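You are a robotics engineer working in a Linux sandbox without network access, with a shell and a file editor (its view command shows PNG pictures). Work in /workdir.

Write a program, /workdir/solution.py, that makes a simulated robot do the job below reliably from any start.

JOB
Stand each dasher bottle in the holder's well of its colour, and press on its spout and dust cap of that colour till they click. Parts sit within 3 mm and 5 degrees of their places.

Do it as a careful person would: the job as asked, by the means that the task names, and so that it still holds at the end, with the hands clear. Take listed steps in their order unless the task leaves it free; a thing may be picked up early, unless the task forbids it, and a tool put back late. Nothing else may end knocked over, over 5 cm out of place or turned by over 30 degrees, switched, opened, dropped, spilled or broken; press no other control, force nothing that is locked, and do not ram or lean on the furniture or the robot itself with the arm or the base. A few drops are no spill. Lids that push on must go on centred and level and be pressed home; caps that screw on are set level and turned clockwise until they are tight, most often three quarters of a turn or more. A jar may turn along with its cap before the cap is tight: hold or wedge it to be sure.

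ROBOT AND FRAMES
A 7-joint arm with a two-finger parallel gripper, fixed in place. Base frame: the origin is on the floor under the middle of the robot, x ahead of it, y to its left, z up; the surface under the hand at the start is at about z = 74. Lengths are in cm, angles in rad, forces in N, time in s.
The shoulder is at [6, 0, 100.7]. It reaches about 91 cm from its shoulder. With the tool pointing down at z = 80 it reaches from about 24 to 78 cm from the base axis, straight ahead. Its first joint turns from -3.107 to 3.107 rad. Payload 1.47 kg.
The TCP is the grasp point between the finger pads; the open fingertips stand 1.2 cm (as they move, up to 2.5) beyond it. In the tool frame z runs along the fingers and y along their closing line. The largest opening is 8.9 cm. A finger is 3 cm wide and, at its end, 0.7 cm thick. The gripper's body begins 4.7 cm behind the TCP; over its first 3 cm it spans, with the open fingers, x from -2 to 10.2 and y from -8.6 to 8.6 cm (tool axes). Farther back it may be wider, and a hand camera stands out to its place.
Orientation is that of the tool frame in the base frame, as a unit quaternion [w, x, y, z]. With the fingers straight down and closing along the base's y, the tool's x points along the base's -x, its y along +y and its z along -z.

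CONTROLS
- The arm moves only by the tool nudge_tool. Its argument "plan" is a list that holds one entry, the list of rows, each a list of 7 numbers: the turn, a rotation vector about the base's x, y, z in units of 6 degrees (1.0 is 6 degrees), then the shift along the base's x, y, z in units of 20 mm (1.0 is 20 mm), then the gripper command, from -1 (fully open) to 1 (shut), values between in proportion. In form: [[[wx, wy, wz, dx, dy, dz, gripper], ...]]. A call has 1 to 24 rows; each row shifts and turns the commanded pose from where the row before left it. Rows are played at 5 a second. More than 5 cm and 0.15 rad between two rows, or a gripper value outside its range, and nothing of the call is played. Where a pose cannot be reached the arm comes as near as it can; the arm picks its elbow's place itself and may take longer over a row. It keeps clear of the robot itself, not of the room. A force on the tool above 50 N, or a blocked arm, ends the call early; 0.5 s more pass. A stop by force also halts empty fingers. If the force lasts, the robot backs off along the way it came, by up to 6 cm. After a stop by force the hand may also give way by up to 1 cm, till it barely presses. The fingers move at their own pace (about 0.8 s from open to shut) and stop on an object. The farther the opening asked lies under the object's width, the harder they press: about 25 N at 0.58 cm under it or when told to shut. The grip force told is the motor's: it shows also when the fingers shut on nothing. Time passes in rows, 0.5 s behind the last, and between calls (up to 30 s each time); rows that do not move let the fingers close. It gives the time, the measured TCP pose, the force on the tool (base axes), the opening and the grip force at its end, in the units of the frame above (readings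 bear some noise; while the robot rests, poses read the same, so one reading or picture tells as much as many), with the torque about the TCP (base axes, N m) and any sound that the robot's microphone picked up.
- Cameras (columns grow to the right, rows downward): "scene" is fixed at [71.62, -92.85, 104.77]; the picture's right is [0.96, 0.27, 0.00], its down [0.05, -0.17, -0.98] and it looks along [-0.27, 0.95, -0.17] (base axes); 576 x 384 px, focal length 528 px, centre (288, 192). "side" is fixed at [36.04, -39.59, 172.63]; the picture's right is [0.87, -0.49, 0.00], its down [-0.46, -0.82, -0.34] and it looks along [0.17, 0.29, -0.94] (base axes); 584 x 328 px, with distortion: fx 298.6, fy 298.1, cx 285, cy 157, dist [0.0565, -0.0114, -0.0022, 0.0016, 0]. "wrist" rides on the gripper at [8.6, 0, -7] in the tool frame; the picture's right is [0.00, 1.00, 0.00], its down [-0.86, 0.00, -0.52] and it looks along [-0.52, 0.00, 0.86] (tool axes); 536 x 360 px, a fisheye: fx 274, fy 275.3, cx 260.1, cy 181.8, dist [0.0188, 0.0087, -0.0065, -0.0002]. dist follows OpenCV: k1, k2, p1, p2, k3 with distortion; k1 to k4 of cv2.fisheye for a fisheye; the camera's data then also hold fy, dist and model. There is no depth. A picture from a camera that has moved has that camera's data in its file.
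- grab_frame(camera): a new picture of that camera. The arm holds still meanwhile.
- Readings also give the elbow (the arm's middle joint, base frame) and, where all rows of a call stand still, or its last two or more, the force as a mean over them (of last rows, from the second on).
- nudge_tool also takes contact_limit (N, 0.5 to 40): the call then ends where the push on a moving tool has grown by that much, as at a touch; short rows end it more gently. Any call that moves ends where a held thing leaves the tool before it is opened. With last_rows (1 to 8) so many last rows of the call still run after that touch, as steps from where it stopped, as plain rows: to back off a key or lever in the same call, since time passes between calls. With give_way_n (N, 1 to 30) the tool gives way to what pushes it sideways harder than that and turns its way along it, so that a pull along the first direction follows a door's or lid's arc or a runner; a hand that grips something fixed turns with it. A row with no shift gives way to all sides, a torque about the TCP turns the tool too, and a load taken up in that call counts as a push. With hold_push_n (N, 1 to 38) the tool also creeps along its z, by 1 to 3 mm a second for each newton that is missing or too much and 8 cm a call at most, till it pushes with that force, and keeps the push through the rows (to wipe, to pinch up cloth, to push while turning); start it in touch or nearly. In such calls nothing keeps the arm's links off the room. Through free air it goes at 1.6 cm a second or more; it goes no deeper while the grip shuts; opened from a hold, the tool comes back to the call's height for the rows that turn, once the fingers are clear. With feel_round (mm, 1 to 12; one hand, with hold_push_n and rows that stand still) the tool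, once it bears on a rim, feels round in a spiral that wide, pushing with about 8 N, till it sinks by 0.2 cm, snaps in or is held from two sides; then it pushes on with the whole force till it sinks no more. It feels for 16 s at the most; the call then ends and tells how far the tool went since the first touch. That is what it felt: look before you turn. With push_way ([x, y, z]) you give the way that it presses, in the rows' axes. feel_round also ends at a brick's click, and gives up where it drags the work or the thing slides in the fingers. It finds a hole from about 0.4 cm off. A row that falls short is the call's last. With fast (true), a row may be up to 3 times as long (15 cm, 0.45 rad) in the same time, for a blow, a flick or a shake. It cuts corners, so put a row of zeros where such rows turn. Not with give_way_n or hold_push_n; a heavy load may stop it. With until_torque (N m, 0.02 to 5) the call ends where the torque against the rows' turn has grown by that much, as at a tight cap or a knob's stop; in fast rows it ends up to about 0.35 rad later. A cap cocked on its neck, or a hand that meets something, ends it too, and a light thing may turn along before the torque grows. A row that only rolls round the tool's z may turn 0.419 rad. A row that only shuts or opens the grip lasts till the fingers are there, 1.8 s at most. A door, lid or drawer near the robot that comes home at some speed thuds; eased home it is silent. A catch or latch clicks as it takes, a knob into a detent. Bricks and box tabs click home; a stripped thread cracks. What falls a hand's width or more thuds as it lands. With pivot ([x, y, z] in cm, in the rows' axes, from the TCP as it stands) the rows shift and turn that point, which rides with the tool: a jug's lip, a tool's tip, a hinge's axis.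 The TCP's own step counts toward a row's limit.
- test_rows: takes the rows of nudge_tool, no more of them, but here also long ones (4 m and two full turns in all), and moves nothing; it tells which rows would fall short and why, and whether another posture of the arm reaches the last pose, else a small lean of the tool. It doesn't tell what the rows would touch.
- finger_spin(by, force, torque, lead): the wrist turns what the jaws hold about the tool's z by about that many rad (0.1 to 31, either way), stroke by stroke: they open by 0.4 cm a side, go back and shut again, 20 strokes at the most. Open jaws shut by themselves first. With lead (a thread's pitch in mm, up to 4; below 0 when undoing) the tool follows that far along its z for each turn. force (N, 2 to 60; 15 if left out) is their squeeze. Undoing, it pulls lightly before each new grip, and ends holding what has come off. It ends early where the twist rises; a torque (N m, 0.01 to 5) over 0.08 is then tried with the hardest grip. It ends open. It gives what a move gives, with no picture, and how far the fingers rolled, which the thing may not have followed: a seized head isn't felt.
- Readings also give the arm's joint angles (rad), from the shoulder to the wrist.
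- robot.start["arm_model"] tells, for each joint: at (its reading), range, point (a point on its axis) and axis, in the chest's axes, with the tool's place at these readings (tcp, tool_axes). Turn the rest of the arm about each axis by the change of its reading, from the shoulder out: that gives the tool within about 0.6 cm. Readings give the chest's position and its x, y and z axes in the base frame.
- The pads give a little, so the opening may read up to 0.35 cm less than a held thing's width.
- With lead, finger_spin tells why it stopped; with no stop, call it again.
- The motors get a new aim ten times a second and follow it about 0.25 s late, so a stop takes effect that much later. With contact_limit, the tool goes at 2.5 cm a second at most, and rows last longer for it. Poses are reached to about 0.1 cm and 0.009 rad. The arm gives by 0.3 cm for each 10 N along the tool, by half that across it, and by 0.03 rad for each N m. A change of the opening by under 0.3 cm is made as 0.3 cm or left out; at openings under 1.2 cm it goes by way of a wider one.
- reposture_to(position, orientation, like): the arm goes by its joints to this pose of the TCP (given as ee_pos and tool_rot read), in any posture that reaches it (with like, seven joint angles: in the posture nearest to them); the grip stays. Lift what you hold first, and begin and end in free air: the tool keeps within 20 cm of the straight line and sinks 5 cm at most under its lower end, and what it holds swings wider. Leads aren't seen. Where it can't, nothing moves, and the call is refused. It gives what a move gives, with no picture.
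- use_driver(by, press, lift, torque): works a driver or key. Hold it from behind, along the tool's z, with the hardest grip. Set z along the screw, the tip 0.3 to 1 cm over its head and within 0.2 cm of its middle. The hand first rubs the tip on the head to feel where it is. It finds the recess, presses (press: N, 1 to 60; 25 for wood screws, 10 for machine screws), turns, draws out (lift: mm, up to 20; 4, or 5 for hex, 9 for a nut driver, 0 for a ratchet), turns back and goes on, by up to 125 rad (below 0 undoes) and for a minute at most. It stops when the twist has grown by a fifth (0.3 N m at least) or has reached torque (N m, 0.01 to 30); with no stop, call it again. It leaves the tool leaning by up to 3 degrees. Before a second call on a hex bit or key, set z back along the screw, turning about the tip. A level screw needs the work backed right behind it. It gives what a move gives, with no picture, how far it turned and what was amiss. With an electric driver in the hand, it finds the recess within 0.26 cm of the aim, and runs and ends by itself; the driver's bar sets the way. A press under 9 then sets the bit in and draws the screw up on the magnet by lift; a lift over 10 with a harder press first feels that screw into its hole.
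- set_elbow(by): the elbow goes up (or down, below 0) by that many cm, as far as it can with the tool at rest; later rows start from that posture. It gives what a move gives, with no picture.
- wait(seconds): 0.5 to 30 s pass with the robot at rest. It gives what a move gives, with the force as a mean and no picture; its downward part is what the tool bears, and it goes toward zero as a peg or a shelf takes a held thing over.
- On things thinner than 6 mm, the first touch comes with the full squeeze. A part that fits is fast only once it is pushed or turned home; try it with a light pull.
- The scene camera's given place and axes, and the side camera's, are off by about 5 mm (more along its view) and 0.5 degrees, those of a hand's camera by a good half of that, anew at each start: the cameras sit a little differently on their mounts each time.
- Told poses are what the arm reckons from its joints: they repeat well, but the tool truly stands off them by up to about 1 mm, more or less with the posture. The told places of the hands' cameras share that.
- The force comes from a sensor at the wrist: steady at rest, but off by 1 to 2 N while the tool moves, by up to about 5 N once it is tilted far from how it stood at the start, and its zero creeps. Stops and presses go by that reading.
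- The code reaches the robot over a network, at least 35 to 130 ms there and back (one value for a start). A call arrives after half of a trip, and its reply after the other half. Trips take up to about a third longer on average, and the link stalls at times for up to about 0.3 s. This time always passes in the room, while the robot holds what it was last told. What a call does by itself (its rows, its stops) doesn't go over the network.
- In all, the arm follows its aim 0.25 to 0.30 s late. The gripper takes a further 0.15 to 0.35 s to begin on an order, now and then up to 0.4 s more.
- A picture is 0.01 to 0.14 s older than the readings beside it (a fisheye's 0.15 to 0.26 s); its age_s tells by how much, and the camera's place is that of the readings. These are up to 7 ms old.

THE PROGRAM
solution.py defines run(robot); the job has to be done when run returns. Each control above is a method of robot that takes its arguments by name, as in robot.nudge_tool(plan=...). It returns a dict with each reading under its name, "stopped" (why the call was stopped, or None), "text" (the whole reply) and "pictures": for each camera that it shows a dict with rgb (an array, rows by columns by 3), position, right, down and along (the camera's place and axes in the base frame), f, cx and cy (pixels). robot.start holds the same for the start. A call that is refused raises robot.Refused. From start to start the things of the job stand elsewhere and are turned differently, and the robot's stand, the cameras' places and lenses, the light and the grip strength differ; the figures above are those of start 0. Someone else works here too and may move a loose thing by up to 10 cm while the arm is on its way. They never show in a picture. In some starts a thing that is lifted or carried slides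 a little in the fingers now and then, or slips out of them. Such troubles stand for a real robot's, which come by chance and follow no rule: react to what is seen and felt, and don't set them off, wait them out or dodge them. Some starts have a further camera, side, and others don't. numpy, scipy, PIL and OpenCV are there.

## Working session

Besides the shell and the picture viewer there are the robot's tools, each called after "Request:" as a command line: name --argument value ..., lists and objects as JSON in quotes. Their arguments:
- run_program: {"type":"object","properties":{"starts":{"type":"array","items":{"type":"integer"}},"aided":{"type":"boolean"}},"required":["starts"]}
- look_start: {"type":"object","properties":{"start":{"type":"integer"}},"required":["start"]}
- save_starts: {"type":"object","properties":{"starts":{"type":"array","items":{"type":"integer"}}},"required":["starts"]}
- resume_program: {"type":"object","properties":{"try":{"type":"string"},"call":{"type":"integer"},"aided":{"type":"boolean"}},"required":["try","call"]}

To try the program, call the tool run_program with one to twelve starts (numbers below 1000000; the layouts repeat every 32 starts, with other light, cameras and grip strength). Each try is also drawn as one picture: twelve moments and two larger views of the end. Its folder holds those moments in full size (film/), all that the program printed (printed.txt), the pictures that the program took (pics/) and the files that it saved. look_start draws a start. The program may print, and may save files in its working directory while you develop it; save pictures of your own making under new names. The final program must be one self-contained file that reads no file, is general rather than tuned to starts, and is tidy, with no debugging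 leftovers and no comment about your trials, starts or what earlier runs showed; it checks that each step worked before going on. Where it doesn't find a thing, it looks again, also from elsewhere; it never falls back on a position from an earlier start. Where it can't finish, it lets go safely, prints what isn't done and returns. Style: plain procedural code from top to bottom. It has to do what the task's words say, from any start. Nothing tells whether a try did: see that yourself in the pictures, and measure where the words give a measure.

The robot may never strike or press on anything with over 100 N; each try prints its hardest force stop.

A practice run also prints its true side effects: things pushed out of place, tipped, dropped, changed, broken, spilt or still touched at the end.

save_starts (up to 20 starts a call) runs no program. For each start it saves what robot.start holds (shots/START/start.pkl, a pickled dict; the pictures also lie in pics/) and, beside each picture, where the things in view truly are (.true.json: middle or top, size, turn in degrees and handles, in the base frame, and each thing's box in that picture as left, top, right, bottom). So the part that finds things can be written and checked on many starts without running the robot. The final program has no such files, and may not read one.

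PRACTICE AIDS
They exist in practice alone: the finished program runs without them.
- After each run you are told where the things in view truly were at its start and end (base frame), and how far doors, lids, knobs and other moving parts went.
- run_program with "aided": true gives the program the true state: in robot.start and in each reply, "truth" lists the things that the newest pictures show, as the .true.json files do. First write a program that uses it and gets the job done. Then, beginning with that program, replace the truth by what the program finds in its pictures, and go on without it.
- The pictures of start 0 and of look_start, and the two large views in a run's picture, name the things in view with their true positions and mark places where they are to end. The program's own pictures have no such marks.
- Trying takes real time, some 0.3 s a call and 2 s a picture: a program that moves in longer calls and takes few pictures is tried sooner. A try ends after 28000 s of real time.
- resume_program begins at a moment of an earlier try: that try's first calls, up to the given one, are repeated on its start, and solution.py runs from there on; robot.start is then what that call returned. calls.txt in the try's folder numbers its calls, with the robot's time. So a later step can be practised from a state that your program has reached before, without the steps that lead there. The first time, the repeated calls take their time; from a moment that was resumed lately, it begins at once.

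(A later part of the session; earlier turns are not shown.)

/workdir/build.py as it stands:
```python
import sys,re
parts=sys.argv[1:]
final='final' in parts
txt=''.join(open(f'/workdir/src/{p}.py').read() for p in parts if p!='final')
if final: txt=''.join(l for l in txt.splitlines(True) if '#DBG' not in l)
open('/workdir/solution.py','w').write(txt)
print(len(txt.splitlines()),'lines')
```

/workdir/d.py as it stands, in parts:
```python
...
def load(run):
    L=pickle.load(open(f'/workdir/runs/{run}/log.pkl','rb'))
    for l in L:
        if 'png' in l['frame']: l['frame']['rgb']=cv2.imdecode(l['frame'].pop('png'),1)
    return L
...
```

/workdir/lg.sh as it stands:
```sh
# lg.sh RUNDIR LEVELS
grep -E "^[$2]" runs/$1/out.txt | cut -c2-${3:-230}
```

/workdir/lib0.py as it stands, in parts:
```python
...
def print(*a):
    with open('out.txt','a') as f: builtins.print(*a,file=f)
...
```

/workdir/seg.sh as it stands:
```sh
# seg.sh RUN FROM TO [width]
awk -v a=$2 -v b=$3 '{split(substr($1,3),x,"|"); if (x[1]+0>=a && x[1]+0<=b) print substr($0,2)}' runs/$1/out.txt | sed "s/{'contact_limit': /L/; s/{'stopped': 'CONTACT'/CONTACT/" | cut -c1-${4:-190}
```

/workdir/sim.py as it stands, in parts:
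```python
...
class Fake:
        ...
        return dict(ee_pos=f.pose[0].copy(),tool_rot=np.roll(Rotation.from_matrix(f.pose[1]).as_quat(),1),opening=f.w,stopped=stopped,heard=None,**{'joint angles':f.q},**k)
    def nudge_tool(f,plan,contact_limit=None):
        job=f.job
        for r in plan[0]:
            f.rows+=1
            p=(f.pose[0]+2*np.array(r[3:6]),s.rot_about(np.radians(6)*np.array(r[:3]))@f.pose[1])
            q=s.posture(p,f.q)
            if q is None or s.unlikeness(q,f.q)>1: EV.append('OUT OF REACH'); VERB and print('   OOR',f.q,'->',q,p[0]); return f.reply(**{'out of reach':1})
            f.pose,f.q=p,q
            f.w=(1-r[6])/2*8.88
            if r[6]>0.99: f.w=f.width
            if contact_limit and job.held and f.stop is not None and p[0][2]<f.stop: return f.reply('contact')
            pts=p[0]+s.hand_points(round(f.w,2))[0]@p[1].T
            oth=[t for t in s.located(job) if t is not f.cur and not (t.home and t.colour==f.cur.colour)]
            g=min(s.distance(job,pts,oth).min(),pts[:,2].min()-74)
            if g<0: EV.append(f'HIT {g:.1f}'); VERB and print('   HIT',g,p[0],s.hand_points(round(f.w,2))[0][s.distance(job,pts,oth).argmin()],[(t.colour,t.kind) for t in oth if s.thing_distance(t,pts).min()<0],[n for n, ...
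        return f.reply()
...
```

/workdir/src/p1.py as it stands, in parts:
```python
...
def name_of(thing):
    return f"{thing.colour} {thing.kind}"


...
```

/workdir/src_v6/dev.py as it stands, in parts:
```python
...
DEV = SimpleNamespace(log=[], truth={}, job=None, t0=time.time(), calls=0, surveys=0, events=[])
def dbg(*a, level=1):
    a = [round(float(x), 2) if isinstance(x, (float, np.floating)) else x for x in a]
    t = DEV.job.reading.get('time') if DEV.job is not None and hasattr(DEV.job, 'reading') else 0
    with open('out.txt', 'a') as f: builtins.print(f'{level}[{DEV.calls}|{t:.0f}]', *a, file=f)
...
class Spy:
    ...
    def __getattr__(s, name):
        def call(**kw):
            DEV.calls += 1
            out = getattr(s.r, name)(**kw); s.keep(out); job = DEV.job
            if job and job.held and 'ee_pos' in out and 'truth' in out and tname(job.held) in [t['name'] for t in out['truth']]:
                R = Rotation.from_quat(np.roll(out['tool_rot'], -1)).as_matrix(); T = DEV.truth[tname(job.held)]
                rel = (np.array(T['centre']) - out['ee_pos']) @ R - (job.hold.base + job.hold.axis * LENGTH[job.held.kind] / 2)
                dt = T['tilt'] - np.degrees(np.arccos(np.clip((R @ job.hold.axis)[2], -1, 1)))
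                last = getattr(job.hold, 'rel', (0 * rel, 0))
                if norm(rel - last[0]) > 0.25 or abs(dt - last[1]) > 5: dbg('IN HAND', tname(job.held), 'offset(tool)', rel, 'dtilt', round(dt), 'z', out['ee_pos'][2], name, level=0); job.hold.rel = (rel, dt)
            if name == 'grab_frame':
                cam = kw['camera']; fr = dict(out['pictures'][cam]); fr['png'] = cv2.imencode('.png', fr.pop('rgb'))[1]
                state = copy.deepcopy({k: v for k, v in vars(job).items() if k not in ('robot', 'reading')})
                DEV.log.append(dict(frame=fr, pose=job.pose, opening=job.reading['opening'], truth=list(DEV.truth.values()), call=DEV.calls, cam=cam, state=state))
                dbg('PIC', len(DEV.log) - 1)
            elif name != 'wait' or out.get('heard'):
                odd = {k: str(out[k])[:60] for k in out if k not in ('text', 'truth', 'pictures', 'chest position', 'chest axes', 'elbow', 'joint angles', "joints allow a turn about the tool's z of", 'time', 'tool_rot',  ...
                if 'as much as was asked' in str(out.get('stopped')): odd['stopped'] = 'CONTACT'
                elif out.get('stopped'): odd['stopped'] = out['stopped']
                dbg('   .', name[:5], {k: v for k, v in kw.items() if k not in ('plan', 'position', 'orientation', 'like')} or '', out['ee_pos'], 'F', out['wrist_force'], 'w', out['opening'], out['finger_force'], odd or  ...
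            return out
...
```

View /workdir/runs/031_start206/film.png

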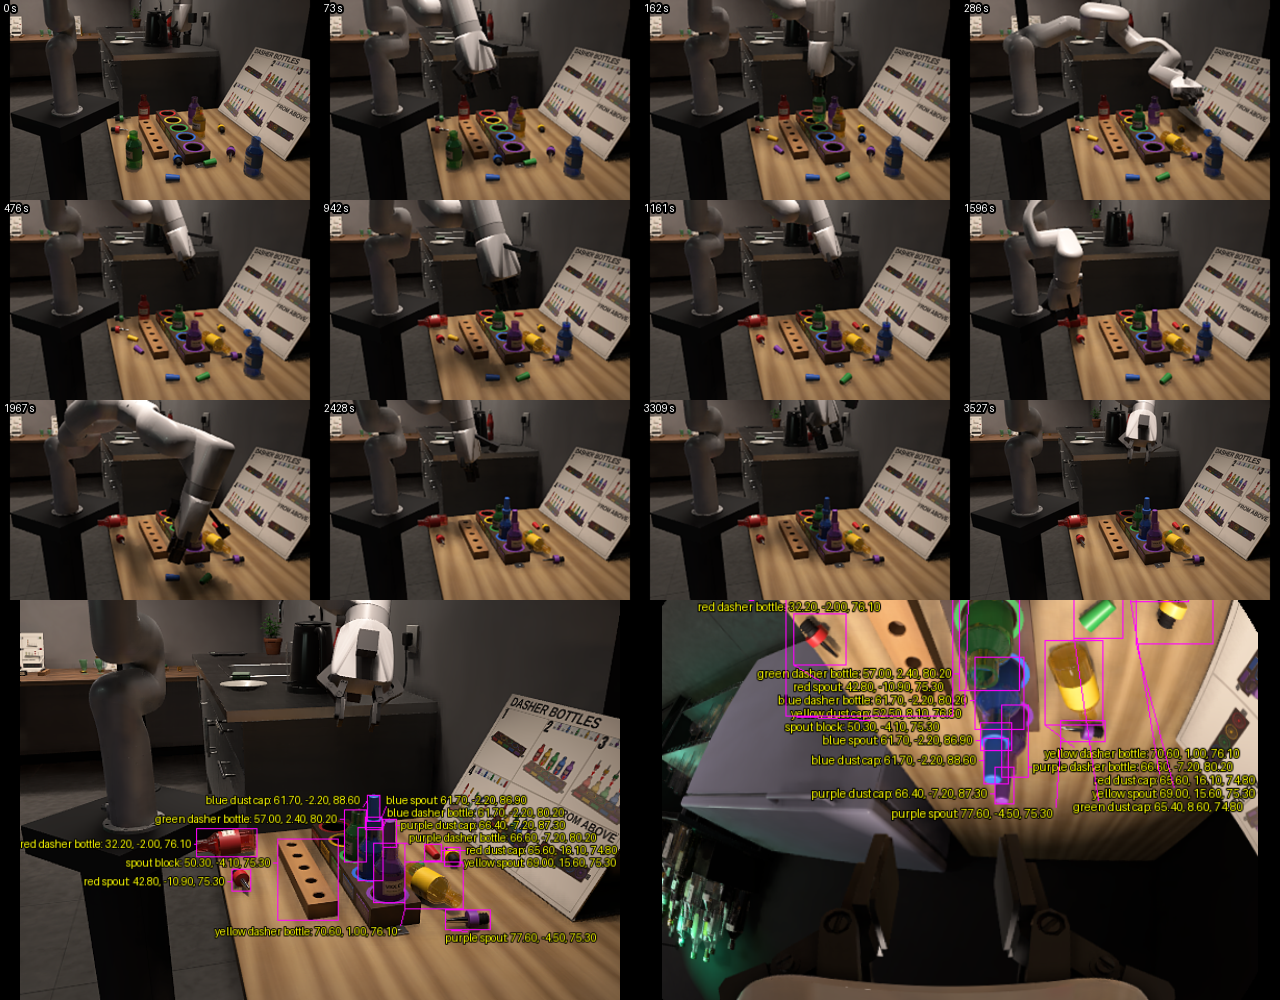

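```bash
cd /workdir; sh lg.sh 031_start206 0 170 | head -14; python3 - <<'E'
import pickle
L=pickle.load(open('/workdir/runs/031_start206/log.pkl','rb'))
for t in L[2]['truth']: print(t['name'],t['centre'],t.get('tilt'),end='; ')
E
```

```text
[8|1336] REFUSED [ 0.84 -0.59  0.02  2.15  0.02  1.18 -0.02] -> [-0.35 -0.9   0.11  2.68  0.54  1.07 -1.33]
[29|1369] TOP red dust cap 0.17 off 3.46 err 16.99
[29|1369] TOP yellow dust cap 0.29 off 6.53 err 6.85
[29|1369] TOP green dust cap 0.22 off 1.92 err 23.53
[29|1369] SURVEY bs:.77e.2 rd:.78e.1 yd:MISSING gd:.73e.1 bd:.67e.2
[44|1394] TOP red spout 0.32 off 7.14 err 19.85
[44|1394] TOP yellow spout 0.38 off 5.98 err 17.9
[44|1394] TOP green spout 0.46 off 0.3 err 28.26
[44|1394] SURVEY bs:.77e.2 rd:.79e.2 yd:MISSING gd:.76e.1 bd:.70e.2
[59|1420] TOP red spout 0.28 off 6.76 err 19.74
[59|1420] TOP yellow spout 0.34 off 6.07 err 17.81
[59|1420] TOP green spout 0.48 off 0.36 err 27.91
[59|1420] SURVEY rs:.44e14.7 bs:.80e.2 rd:.80e.2 yd:MISSING gd:.77e.1 bd:.70e.3
[59|1420] STRAIGHTEN yellow spout [ 0.37 -0.37  0.85] slant -60 w=2.6 open=4.4 cost=0.9
red dasher bottle [32.3, -2.1, 76.2] 90; yellow dasher bottle [70.6, 1.0, 76.1] 91; green dasher bottle [56.8, 2.4, 80.2] 0; blue dasher bottle [78.9, 1.7, 79.2] 0; purple dasher bottle [66.6, -7.2, 80.2] 0; red spout [42.8, -10.9, 75.3] 91; red dust cap [65.6, 16.1, 74.8] 92; yellow spout [69.0, 15.6, 75.3] 91; yellow dust cap [52.5, 8.1, 76.8] 0; green spout [28.9, 4.4, 1.3] 91; green dust cap [73.9, -16.5, 74.8] 92; blue spout [76.0, 17.4, 77.1] 0; blue dust cap [66.4, -20.1, 74.8] 94; purple spout [77.6, -4.5, 75.3] 91; purple dust cap [66.4, -7.2, 87.3] 0; spout block [50.3, -4.1, 75.3] 0; 
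```

```bash
cd /workdir; cat > src/x6.py <<'E'

_shut, _inway, _next = gets_shut_in, bottle_in_way, next_thing
DEV.late = False
FORCED = ['green', 'purple']
def gets_shut_in(job, t): return DEV.late and _shut(job, t)
def bottle_in_way(job, t): return _inway(job, t) if DEV.late else None
def next_thing(job):
    t = _next(job)
    if t is None and not DEV.late:
        DEV.late = True; dbg('STAGED late', [name_of(t) for t in job.things if not t.home], level=0)
        t = _next(job)
    if t is None and FORCED and all(t.home for t in job.things):
        c = FORCED.pop(0)
        t = job.aside = next(t for t in job.things if t.kind == 'bottle' and t.colour == c); job.stuck = SimpleNamespace(base=t.base)
        dbg('STAGED aside', c, level=0)
    return t
E
python3 build.py p1 p2 p3 p4 p5 p6 dev x6
```

```text
1539 lines
```

Request:
run_program --starts '[15,5,3]' --aided true

```text
start 15: the program ran to its end; ended at 1561 s after 725 calls; force stops 0; side effects: none; picture: runs/032_start15/film.png
truly, at the start (base frame, cm): red dasher bottle middle [49.4, 34.4, 79.2], turned 162.0 degrees; yellow dasher bottle middle [22.0, 59.7, 79.2], turned -110.0 degrees; green dasher bottle middle [66.4, 53.6, 79.2], turned -44.0 degrees; blue dasher bottle middle [26.2, 68.9, 79.2], turned 85.0 degrees; purple dasher bottle middle [37.6, 67.6, 79.2], turned 131.0 degrees; red spout middle [19.7, 49.0, 75.3], turned 154.0 degrees; red dust cap middle [39.1, 58.8, 74.8], turned 56.0 degrees; yellow spout middle [53.9, 70.4, 75.3], turned -128.0 degrees; yellow dust cap middle [41.6, 36.9, 74.8], turned -140.0 degrees; green spout middle [21.7, 40.9, 75.3], turned -6.0 degrees; green dust cap middle [58.6, 48.4, 74.8], turned -92.0 degrees; blue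 spout middle [32.9, 43.9, 77.9], turned -92.0 degrees; blue dust cap middle [56.3, 46.2, 74.8], turned 146.0 degrees; purple spout middle [29.0, 35.6, 75.3], turned -135.0 degrees; purple dust cap middle [62.6, 42.4, 74.8], turned -166.0 degrees
truly, at the end (base frame, cm): red dasher bottle middle [24.9, 52.1, 80.2], turned -168.0 degrees; yellow dasher bottle middle [31.7, 52.0, 80.2], turned -119.0 degrees; green dasher bottle middle [38.6, 52.1, 80.2], turned -13.0 degrees; blue dasher bottle middle [45.3, 52.0, 80.2], turned -77.0 degrees; purple dasher bottle middle [52.1, 52.1, 80.2], turned -36.0 degrees; red spout middle [24.9, 52.1, 86.9], turned -128.0 degrees; red dust cap middle [24.9, 52.1, 88.6], turned -10.0 degrees; yellow spout middle [31.7, 52.0, 86.9], turned 122.0 degrees; yellow dust cap middle [31.7, 52.0, 88.6], turned -82.0 degrees; green spout middle [38.6, 52.1, 86.9], turned -94.0 degrees; green dust cap middle [38.6, 52.1, 88.6], turned 140.0 degrees; blue spout middle [45.3, 52.0, 86.9], turned -163.0 degrees; blue dust cap middle [45.3, 52.0, 88.6], turned -122.0 degrees; purple spout middle [52.1, 52.1, 86.9], turned 81.0 degrees; purple dust cap middle [52.1, 52.1, 88.6], turned 128.0 degrees; spout block middle [37.7, 43.8, 75.3], turned -2.0 degrees
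The yellow bottle slipped out of the fingers.
The yellow bottle was not picked up.
The blue bottle slipped out of the fingers.
The yellow spout slipped out of the fingers.
All bottles stand in their wells with spouts and dust caps on.

start 5: the program ran to its end; ended at 1288 s after 647 calls; force stops 0; side effects: none; picture: runs/032_start5/film.png
truly, at the start (base frame, cm): red dasher bottle middle [31.6, 48.3, 79.2], turned -129.0 degrees; yellow dasher bottle middle [48.3, 53.9, 79.2], turned 74.0 degrees; green dasher bottle middle [34.1, 56.6, 79.2], turned -161.0 degrees; blue dasher bottle middle [44.9, 44.0, 79.2], turned 97.0 degrees; purple dasher bottle middle [65.9, 45.4, 79.2], turned -60.0 degrees; red spout middle [71.9, 37.0, 75.3], turned -55.0 degrees; red dust cap middle [72.0, 50.1, 74.8], turned -91.0 degrees; yellow spout middle [65.1, 18.1, 75.3], turned -160.0 degrees; yellow dust cap middle [30.3, 27.5, 74.8], turned -57.0 degrees; green spout middle [55.7, 48.8, 75.3], turned -63.0 degrees; green dust cap middle [31.4, 19.8, 74.8], turned 92.0 degrees; blue spout middle [44.8, 21.2, 75.3], turned -106.0 degrees; blue dust cap middle [70.4, 28.7, 74.8], turned 35.0 degrees; purple spout middle [53.8, 17.4, 75.3], turned -70.0 degrees; purple dust cap middle [38.6, 46.0, 74.8], turned -130.0 degrees; spout block middle [48.5, 27.7, 75.3], turned 0.0 degrees
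truly, at the end (base frame, cm): red dasher bottle middle [34.9, 37.1, 80.2], turned -147.0 degrees; yellow dasher bottle middle [41.8, 37.0, 80.2], turned 59.0 degrees; green dasher bottle middle [48.6, 37.1, 80.2], turned -174.0 degrees; blue dasher bottle middle [55.2, 37.0, 80.2], turned 52.0 degrees; purple dasher bottle middle [62.1, 36.9, 80.2], turned 16.0 degrees; red spout middle [34.9, 37.1, 86.9], turned 150.0 degrees; red dust cap middle [34.9, 37.1, 88.6], turned 78.0 degrees; yellow spout middle [41.8, 37.0, 86.9], turned 112.0 degrees; yellow dust cap middle [41.8, 37.0, 88.6], turned 103.0 degrees; green spout middle [48.6, 37.1, 86.9], turned -83.0 degrees; green dust cap middle [48.6, 37.1, 88.6], turned -41.0 degrees; blue spout middle [55.2, 37.0, 86.9], turned -115.0 degrees; blue dust cap middle [55.2, 37.0, 88.6], turned -65.0 degrees; purple spout middle [62.1, 36.9, 86.9], turned -48.0 degrees; purple dust cap middle [62.1, 36.9, 88.6], turned -3.0 degrees; spout block middle [48.5, 27.7, 75.3], turned 0.0 degrees
The purple bottle slipped out of the fingers.
The purple bottle was not picked up.
The blue bottle did not go into its place.
All bottles stand in their wells with spouts and dust caps on.

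start 3: the program ran to its end; ended at 1009 s after 522 calls; force stops 0; side effects: none; picture: runs/032_start3/film.png
truly, at the start (base frame, cm): red dasher bottle middle [43.9, 54.5, 79.2], turned 66.0 degrees; yellow dasher bottle middle [29.5, 42.6, 79.2], turned -4.0 degrees; green dasher bottle middle [55.5, 52.0, 79.2], turned 90.0 degrees; blue dasher bottle middle [40.7, 18.6, 79.2], turned 39.0 degrees; purple dasher bottle middle [44.9, 47.4, 79.2], turned -7.0 degrees; red spout middle [35.2, 54.5, 75.3], turned -48.0 degrees; red dust cap middle [57.0, 45.4, 74.8], turned -43.0 degrees; yellow spout middle [30.5, 20.8, 75.3], turned -112.0 degrees; yellow dust cap middle [52.8, 21.4, 74.8], turned -1.0 degrees; green spout middle [41.9, 36.6, 78.1], turned 106.0 degrees; green dust cap middle [68.7, 23.2, 74.8], turned 84.0 degrees; blue spout middle [27.7, 50.9, 75.3], turned -171.0 degrees; blue dust cap middle [67.8, 47.1, 74.8], turned -171.0 degrees; purple spout middle [37.5, 44.4, 75.3], turned 92.0 degrees; purple dust cap middle [31.9, 29.7, 74.8], turned -160.0 degrees
truly, at the end (base frame, cm): red dasher bottle middle [34.9, 36.9, 80.2], turned 66.0 degrees; yellow dasher bottle middle [41.7, 36.9, 80.2], turned -19.0 degrees; green dasher bottle middle [48.5, 37.1, 80.2], turned 76.0 degrees; blue dasher bottle middle [55.3, 37.0, 80.2], turned 54.0 degrees; purple dasher bottle middle [62.1, 37.0, 80.2], turned 130.0 degrees; red spout middle [34.9, 36.9, 86.9], turned 114.0 degrees; red dust cap middle [34.9, 36.9, 88.6], turned 83.0 degrees; yellow spout middle [41.7, 36.9, 86.9], turned 58.0 degrees; yellow dust cap middle [41.7, 36.9, 88.6], turned 141.0 degrees; green spout middle [48.5, 37.1, 86.9],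 turned 31.0 degrees; green dust cap middle [48.5, 37.1, 88.6], turned -30.0 degrees; blue spout middle [55.3, 37.0, 86.9], turned -67.0 degrees; blue dust cap middle [55.3, 37.0, 88.6], turned -61.0 degrees; purple spout middle [62.1, 37.0, 86.9], turned 23.0 degrees; purple dust cap middle [62.1, 37.0, 88.6], turned 53.0 degrees; spout block middle [48.5, 27.7, 75.3], turned 0.0 degrees
All bottles stand in their wells with spouts and dust caps on.
```

```bash
cd /workdir; for r in 15 5 3; do echo == $r; sh lg.sh 032_start$r 0 150 | grep -E "STAGED|bottle.*SHIFT|SLIP|FAIL|IN HAND.*bottle|TRUTH|NO ROUTE|REFUS|STRAI" | sed 's/dasher //; s/offset(tool) //; s/ nudge_tool//; s/ open=[0-9.]*//' | head -24; done
```

```text
== 15
[39|71] IN HAND yellow bottle [ 0.05 -0.22  4.01] dtilt 0 z 89.08
[39|73] TAKE FAILED
[118|231] IN HAND blue bottle [  0.04 -10.33   7.92] dtilt 90 z 89.69
[139|287] PLAN blue bottle site 3.5 turn 0 lean 15 across 0 w=4.4 cost=0.9 SHIFT to [53.23 43.06 76.2 ] cost 1.1
[410|838] STAGED late ['yellow spout', 'yellow dust cap', 'green dust cap']
[410|838] PLAN blue bottle slant 30 w=2.3 cost=1.2 SHIFT to [54.98 42.53 74.  ] cost 8.6
[418|868] TRUTH MOVED blue spout [45.2, 51.9, 86.9] -> [45.1, 51.9, 90.8] tilt 0
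[418|868] TRUTH MOVED blue dust cap [45.2, 51.9, 88.6] -> [45.1, 51.9, 92.6] tilt 0
[419|869] TRUTH MOVED blue spout [45.1, 51.9, 90.8] -> [55.0, 42.6, 98.3] tilt 0
[419|869] TRUTH MOVED blue dust cap [45.1, 51.9, 92.6] -> [55.0, 42.6, 100.1] tilt 0
[420|874] TRUTH MOVED blue spout [55.0, 42.6, 98.3] -> [55.0, 42.6, 89.9] tilt 0
[420|874] TRUTH MOVED blue dust cap [55.0, 42.6, 100.1] -> [55.0, 42.6, 91.6] tilt 0
[421|878] TRUTH MOVED blue spout [55.0, 42.6, 89.9] -> [55.0, 42.6, 85.9] tilt 0
[421|878] TRUTH MOVED blue dust cap [55.0, 42.6, 91.6] -> [55.0, 42.6, 87.6] tilt 0
[441|930] TRUTH MOVED yellow spout [31.7, 71.3, 75.3] -> [31.5, 73.8, 75.3] tilt 91
[475|996] TRUTH MOVED yellow spout [36.7, 67.6, 75.3] -> [36.7, 68.2, 75.3] tilt 91
[481|1011] PLAN blue bottle slant 60 w=4.4 cost=0.1 SHIFT to [27.49 62.53 74.  ] cost 0.7
[490|1024] TRUTH MOVED blue spout [55.0, 42.7, 85.9] -> [55.0, 42.6, 89.9] tilt 0
[490|1024] TRUTH MOVED blue dust cap [55.0, 42.7, 87.6] -> [55.0, 42.6, 91.6] tilt 0
[491|1026] TRUTH MOVED blue spout [55.0, 42.6, 89.9] -> [33.1, 58.8, 99.6] tilt 1
[491|1026] TRUTH MOVED blue dust cap [55.0, 42.6, 91.6] -> [33.1, 58.8, 101.3] tilt 1
[492|1032] TRUTH MOVED blue spout [33.1, 58.8, 99.6] -> [30.8, 60.1, 98.4] tilt 0
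[492|1032] TRUTH MOVED blue dust cap [33.1, 58.8, 101.3] -> [30.8, 60.1, 100.2] tilt 0
[493|1033] TRUTH MOVED blue spout [30.8, 60.1, 98.4] -> [54.9, 42.8, 98.4] tilt 1
== 5
[93|183] IN HAND yellow bottle [-0.22  0.09 -0.1 ] dtilt 1 z 86.16
[107|209] IN HAND purple bottle [-1.1  -0.    4.01] dtilt 0 z 89.26
[107|210] TAKE FAILED
[135|256] IN HAND purple bottle [-0.24  0.03 -0.15] dtilt 0 z 91.51
[397|746] STAGED late ['red dust cap']
[397|746] PLAN blue bottle slant -30 w=2.3 cost=1.0 SHIFT to [52.5  47.61 74.  ] cost 0.1
[405|764] TRUTH MOVED blue spout [55.3, 37.0, 86.9] -> [55.3, 37.0, 90.9] tilt 0
[405|764] TRUTH MOVED blue dust cap [55.3, 37.0, 88.6] -> [55.3, 37.0, 92.6] tilt 0
[405|766] route [51.48 48.2  89.04] NO ROUTE
[406|766] TRUTH MOVED blue spout [55.3, 37.0, 90.9] -> [55.3, 37.0, 98.3] tilt 0
[406|766] TRUTH MOVED blue dust cap [55.3, 37.0, 92.6] -> [55.3, 37.0, 100.1] tilt 0
[407|768] TRUTH MOVED blue spout [55.3, 37.0, 98.3] -> [55.3, 37.0, 90.8] tilt 0
[407|768] TRUTH MOVED blue dust cap [55.3, 37.0, 100.1] -> [55.3, 37.0, 92.6] tilt 0
[408|772] TRUTH MOVED blue spout [55.3, 37.0, 90.8] -> [55.4, 37.0, 86.9] tilt 0
[408|772] TRUTH MOVED blue dust cap [55.3, 37.0, 92.6] -> [55.4, 37.0, 88.6] tilt 0
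[408|772] IN HAND blue bottle [ 0.17  0.11 -0.15] dtilt 0 z 86.04
[415|791] PLAN blue bottle slant 30 w=2.3 cost=1.3 SHIFT to [52.5  47.61 74.  ] cost 0.1
[423|804] TRUTH MOVED blue spout [55.1, 37.0, 86.9] -> [55.1, 37.0, 90.9] tilt 1
[423|804] TRUTH MOVED blue dust cap [55.0, 37.0, 88.7] -> [55.0, 37.0, 92.7] tilt 1
[424|806] TRUTH MOVED blue spout [55.1, 37.0, 90.9] -> [53.4, 44.9, 98.4] tilt 2
[424|806] TRUTH MOVED blue dust cap [55.0, 37.0, 92.7] -> [53.4, 45.0, 100.2] tilt 2
[425|811] TRUTH MOVED blue spout [53.4, 44.9, 98.4] -> [52.6, 47.5, 98.3] tilt 2
[425|811] TRUTH MOVED blue dust cap [53.4, 45.0, 100.2] -> [52.6, 47.5, 100.1] tilt 2
[426|813] TRUTH MOVED blue spout [52.6, 47.5, 98.3] -> [52.6, 47.5, 89.9] tilt 1
== 3
[227|437] TRUTH MOVED purple spout [39.7, 50.7, 75.3] -> [39.1, 50.3, 75.3] tilt 91
[440|826] STAGED late []
[440|826] STAGED aside green
[440|826] PLAN green bottle slant -30 w=2.3 cost=0.7 SHIFT to [32.49 54.98 74.  ] cost 0.1
[448|839] TRUTH MOVED green spout [48.6, 37.0, 86.9] -> [48.6, 37.0, 90.9] tilt 1
[448|839] TRUTH MOVED green dust cap [48.6, 37.0, 88.6] -> [48.6, 37.0, 92.6] tilt 1
[449|841] TRUTH MOVED green spout [48.6, 37.0, 90.9] -> [32.6, 54.9, 98.4] tilt 1
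[449|841] TRUTH MOVED green dust cap [48.6, 37.0, 92.6] -> [32.6, 55.0, 100.2] tilt 1
[450|846] TRUTH MOVED green spout [32.6, 54.9, 98.4] -> [32.7, 54.9, 89.9] tilt 1
[450|846] TRUTH MOVED green dust cap [32.6, 55.0, 100.2] -> [32.7, 54.9, 91.7] tilt 1
[451|850] TRUTH MOVED green spout [32.7, 54.9, 89.9] -> [32.6, 55.0, 85.9] tilt 1
[451|850] TRUTH MOVED green dust cap [32.7, 54.9, 91.7] -> [32.7, 55.0, 87.6] tilt 1
[466|876] TRUTH MOVED green spout [32.5, 54.9, 85.9] -> [32.5, 54.9, 89.9] tilt 0
[466|876] TRUTH MOVED green dust cap [32.5, 54.9, 87.6] -> [32.5, 54.9, 91.6] tilt 0
[467|878] TRUTH MOVED green spout [32.5, 54.9, 89.9] -> [48.5, 37.1, 98.4] tilt 0
[467|878] TRUTH MOVED green dust cap [32.5, 54.9, 91.6] -> [48.6, 37.1, 100.1] tilt 0
[468|883] TRUTH MOVED green spout [48.5, 37.1, 98.4] -> [48.5, 37.1, 92.0] tilt 0
[468|883] TRUTH MOVED green dust cap [48.6, 37.1, 100.1] -> [48.5, 37.1, 93.8] tilt 0
[469|886] TRUTH MOVED green spout [48.5, 37.1, 92.0] -> [48.6, 37.0, 86.9] tilt 0
[469|886] TRUTH MOVED green dust cap [48.5, 37.1, 93.8] -> [48.6, 37.0, 88.6] tilt 0
[471|895] STAGED aside purple
[471|895] PLAN purple bottle slant 60 w=4.4 cost=0.4 SHIFT to [37.51 47.49 74.  ] cost 0.3
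[478|916] TRUTH MOVED purple spout [62.1, 36.9, 86.9] -> [62.0, 36.9, 90.8] tilt 0
[478|916] TRUTH MOVED purple dust cap [62.1, 36.9, 88.6] -> [62.0, 36.9, 92.6] tilt 0
```

```bash
cd /workdir; sh seg.sh 032_start15 36 40 150; sh seg.sh 032_start15 114 119 150 | grep -v travel; echo; sh seg.sh 032_start5 104 108 150 | grep -v travel; echo;  sh lg.sh 032_start5 0 150 | grep -v "TRUTH MOVED" | awk -F'[][|]' '$2>415' | head; echo; sh lg.sh 032_start15 0 150 | grep -v "TRUTH MOVED blue" | awk -F'[][|]' '$2>425 && $2<580' | cut -c1-140 | head -20
```

```text
[36|66] PIC 10
[36|66] hover yellow bottle match 0.49 at [21.91 59.82 79.25] tilt 0 ERR [-0.09  0.12  0.05] truetilt 0
[37|66]    . nudge L5} [21.94, 59.75, 85.12] F [0.0, 0.0, 0.1] w 4.09 0.1 
[38|70]    . nudge  [21.94, 59.75, 85.12] F [0.1, 0.1, 0.2] w 2.35 28.1 
[39|71] IN HAND yellow dasher bottle offset(tool) [ 0.05 -0.22  4.01] dtilt 0 z 89.08 nudge_tool
[39|71]    . nudge  [21.92, 59.75, 89.08] F [0.0, 0.0, -0.2] w 0.0 19.0 {'stopped': 'stopped in row 4: the held thing left the tool; the commanded pos
[39|73] SLIPPED OUT yellow bottle
[39|73] TAKE FAILED
[39|73] travel [ 28.08  37.11 103.96] rise 0 drop 0 [ 1.3   0.57  0.01  1.48 -0.01  1.09 -0.26] [ 1.   -0.46 -0.07  2.43  0.35  0.78 -1.12]
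[40|73]    . repos  [28.09, 37.09, 103.96] F [0.7, 0.4, -0.1] w 0.0 18.0 
[114|225] PIC 23
[114|225] hover blue bottle match 0.69 at [26.15 68.96 79.25] tilt 0 ERR [-0.05  0.06  0.05] truetilt 0
[115|225]    . nudge L5} [25.83, 68.47, 85.12] F [0.4, 0.1, 0.0] w 4.09 0.1 
[116|228]    . nudge  [25.83, 68.47, 85.13] F [0.6, 0.0, 0.5] w 2.35 28.4 
[117|230]    . nudge  [25.82, 68.47, 89.14] F [0.4, 0.1, -0.7] w 2.35 27.9 
[117|231] route [44.84 51.58 91.23] (20, array([90., 90., 90., 92., 92.]))
[118|231] IN HAND blue dasher bottle offset(tool) [  0.04 -10.33   7.92] dtilt 90 z 89.69 nudge_tool
[118|231]    . nudge  [32.72, 62.33, 89.69] F [0.3, 0.2, 0.1] w 0.0 17.2 {'stopped': 'stopped in row 8: the held thing left the tool; the commanded po
[118|233] SLIPPED OUT blue bottle
[119|233]    . nudge  [32.72, 62.32, 89.68] F [0.4, 0.3, 0.0] w 3.39 0.1 

[104|204] PIC 18
[104|204] hover purple bottle match 0.2 at [65.84 45.47 79.25] tilt 0 ERR [-0.06  0.07  0.05] truetilt 0
[104|204]    gone? purple bottle 1.0 0.99
[105|204]    . nudge L5} [65.46, 45.28, 85.14] F [0.0, -0.3, 0.3] w 4.12 0.1 
[106|208]    . nudge  [65.47, 45.27, 85.15] F [0.0, -0.2, 0.5] w 2.37 22.3 
[107|209] IN HAND purple dasher bottle offset(tool) [-1.1  -0.    4.01] dtilt 0 z 89.26 nudge_tool
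[107|209]    . nudge  [65.45, 45.28, 89.26] F [-0.1, 0.0, 0.0] w 0.0 12.9 {'stopped': 'stopped in row 4: the held thing left the tool; the commanded p
[107|210] SLIPPED OUT purple bottle
[107|210] TAKE FAILED
[108|210]    . repos  [35.95, 22.12, 103.65] F [-0.1, 0.1, 0.1] w 0.0 12.8 

[427|817] IN HAND blue dasher bottle offset(tool) [-0.11  0.24 -0.12] dtilt 1 z 85.04 nudge_tool
[429|825] PLAN purple bottle slant 60 w=4.4 open=6.2 cost=0.4 SHIFT to [45.   47.63 74.  ] cost 0.4
[449|891] PLAN red dust cap site 1.6 turn 160 lean 42 across -1.05 w=2.5132234523309913 open=4.3 cost=3.6 SHIFT to [72.46 34.36 74.95] cost 1.0
[458|905] IN HAND red dust cap offset(tool) [ 0.19 -0.03  0.22] dtilt -3 z 81.05 nudge_tool
[468|925] PLAN purple bottle slant 60 w=4.4 open=6.2 cost=1.2
[495|980] PLAN blue bottle slant -30 w=2.3 open=4.1 cost=2.2
[503|994] route [55.27 35.81 91.16] NO ROUTE
[503|994] FIT FAILED
[525|1029] SURVEY bb:.62e.3 rd:.73e.1
[528|1034] PLAN blue bottle slant 30 w=2.3 open=4.1 cost=2.0

[428|904] PLAN yellow spout site 2.3 turn 270 lean 30 across 1.05 w=1.4 open=3.2 cost=3.4 SHIFT to [31.98 68.68 75.3 ] cost 1.7
[440|927] IN HAND yellow spout offset(tool) [1.34 4.06 2.4 ] dtilt 3 z 79.05 nudge_tool
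[440|927]    . nudge {'contact_limit': 3} [31.33, 65.35, 79.05] F [0.6, 0.4, -0.3] w 0.0 23.1 {'stopped': 'stopped in row 11: the held thing
[441|930] TRUTH MOVED yellow spout [31.7, 71.3, 75.3] -> [31.5, 73.8, 75.3] tilt 91
[459|955] SURVEY bb:.67e.1 ys:.80e.1 yd:.84e.1 gd:.86e.1
[462|971] PLAN yellow spout site 3.05 turn 270 lean 30 across 0 w=6.1 open=7.9 cost=1.5 SHIFT to [39.79 67.53 75.3 ] cost 1.2
[475|996] TRUTH MOVED yellow spout [36.7, 67.6, 75.3] -> [36.7, 68.2, 75.3] tilt 91
[481|1011] PLAN blue bottle slant 60 w=4.4 open=6.2 cost=0.1 SHIFT to [27.49 62.53 74.  ] cost 0.7
[502|1061] PLAN blue bottle slant 60 w=4.4 open=6.2 cost=0.2 SHIFT to [27.49 62.53 74.  ] cost 0.7
[524|1115] PLAN blue bottle slant -30 w=2.3 open=4.1 cost=1.6
[537|1146] PLAN purple bottle slant 60 w=4.4 open=6.2 cost=0.4 SHIFT to [27.49 62.53 74.  ] cost 0.7
[545|1176] TRUTH MOVED purple spout [52.1, 52.0, 86.9] -> [52.1, 52.0, 90.9] tilt 0
[545|1176] TRUTH MOVED purple dust cap [52.2, 52.0, 88.6] -> [52.1, 52.0, 92.6] tilt 0
[546|1178] TRUTH MOVED purple spout [52.1, 52.0, 90.9] -> [43.1, 64.0, 98.4] tilt 20
[546|1178] TRUTH MOVED purple dust cap [52.1, 52.0, 92.6] -> [43.4, 64.6, 100.1] tilt 20
[547|1183] TRUTH MOVED purple spout [43.1, 64.0, 98.4] -> [27.2, 62.5, 98.4] tilt 0
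[547|1183] TRUTH MOVED purple dust cap [43.4, 64.6, 100.1] -> [27.2, 62.5, 100.1] tilt 0
[548|1189] TRUTH MOVED purple spout [27.2, 62.5, 98.4] -> [27.3, 62.5, 89.9] tilt 0
[548|1189] TRUTH MOVED purple dust cap [27.2, 62.5, 100.1] -> [27.3, 62.5, 91.6] tilt 0
[549|1193] TRUTH MOVED purple spout [27.3, 62.5, 89.9] -> [27.3, 62.5, 85.9] tilt 0
```

```bash
cd /workdir; sh seg.sh 032_start15 490 493 330 | grep -v "TRUTH" | cut -c1-330; sh seg.sh 032_start15 510 514 200 | grep -v "TRUTH"
```

```text
[490|1024]    . nudge  [53.72, 41.82, 83.92] F [0.6, 0.2, -1.0] w 4.32 27.5 
[490|1026] route [25.93 62.53 83.91] (26, array([92., 92., 95., 99., 99., 94., 92.]))
[491|1026]    . nudge  [31.53, 58.39, 93.64] F [0.5, 0.2, -1.0] w 4.32 27.9 
[492|1032]    . nudge  [29.32, 59.91, 92.46] F [0.4, 0.2, -0.9] w 4.32 27.2 {'out of reach, approached as far as the arm can': 'row 3 (row 3: the arm is stretched; short by 1.5 cm and 0.05'}
[492|1033] route [53.7  41.87 83.91] (24, array([92., 97., 98., 97., 92., 92.]))
[493|1033]    . nudge  [53.61, 41.98, 92.4] F [0.3, 0.2, -1.1] w 4.32 27.7 
[510|1074]    . nudge  [54.24, 41.45, 79.89] F [0.8, 0.5, -0.1] w 4.32 27.2 
[511|1076]    . nudge  [54.16, 41.51, 83.91] F [0.7, 0.5, -1.2] w 4.32 28.1 
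[511|1078] route [25.9  62.53 83.89] (26, array([92., 92., 94., 98., 98., 93., 92.]))
[512|1078]    . nudge  [31.62, 58.26, 93.4] F [0.5, 0.0, -1.0] w 4.23 25.9 
[513|1083]    . nudge  [29.25, 59.9, 92.34] F [0.6, 0.2, -1.2] w 4.23 26.4 {'out of reach, approached as far as the arm can': 'row 3 (row 3: the arm is stretched; short by 1.3 cm and 0.03'}
[513|1084] route [54.26 41.47 83.89] (29, array([92., 94., 94., 92., 92., 92., 92., 92.]))
[514|1084]    . nudge  [46.7, 40.51, 92.37] F [0.6, 0.3, -1.1] w 4.23 25.7 
```

```bash
cd /workdir; export OMP_NUM_THREADS=1; python3 build.py p1 p2 p3 p4 p5 p6 final; awk 'length>120' solution.py; grep -n "dbg\|DEV\|DBG\|truth\|open(" solution.py; python3 - <<'E'
import ast,re
src=open('/workdir/solution.py').read(); t=ast.parse(src)
names=[n.name for n in t.body if isinstance(n,ast.FunctionDef)]+[x.id for n in t.body if isinstance(n,ast.Assign) for tg in n.targets for x in ast.walk(tg) if isinstance(x,ast.Name)]
print([n for n in names if len(re.findall(r'\b'+n+r'\b',src))<2])
E
cp solution.py solution_v7_final.py; rm -rf src_v7; cp -r src src_v7
```

```text
1440 lines
['run']
```

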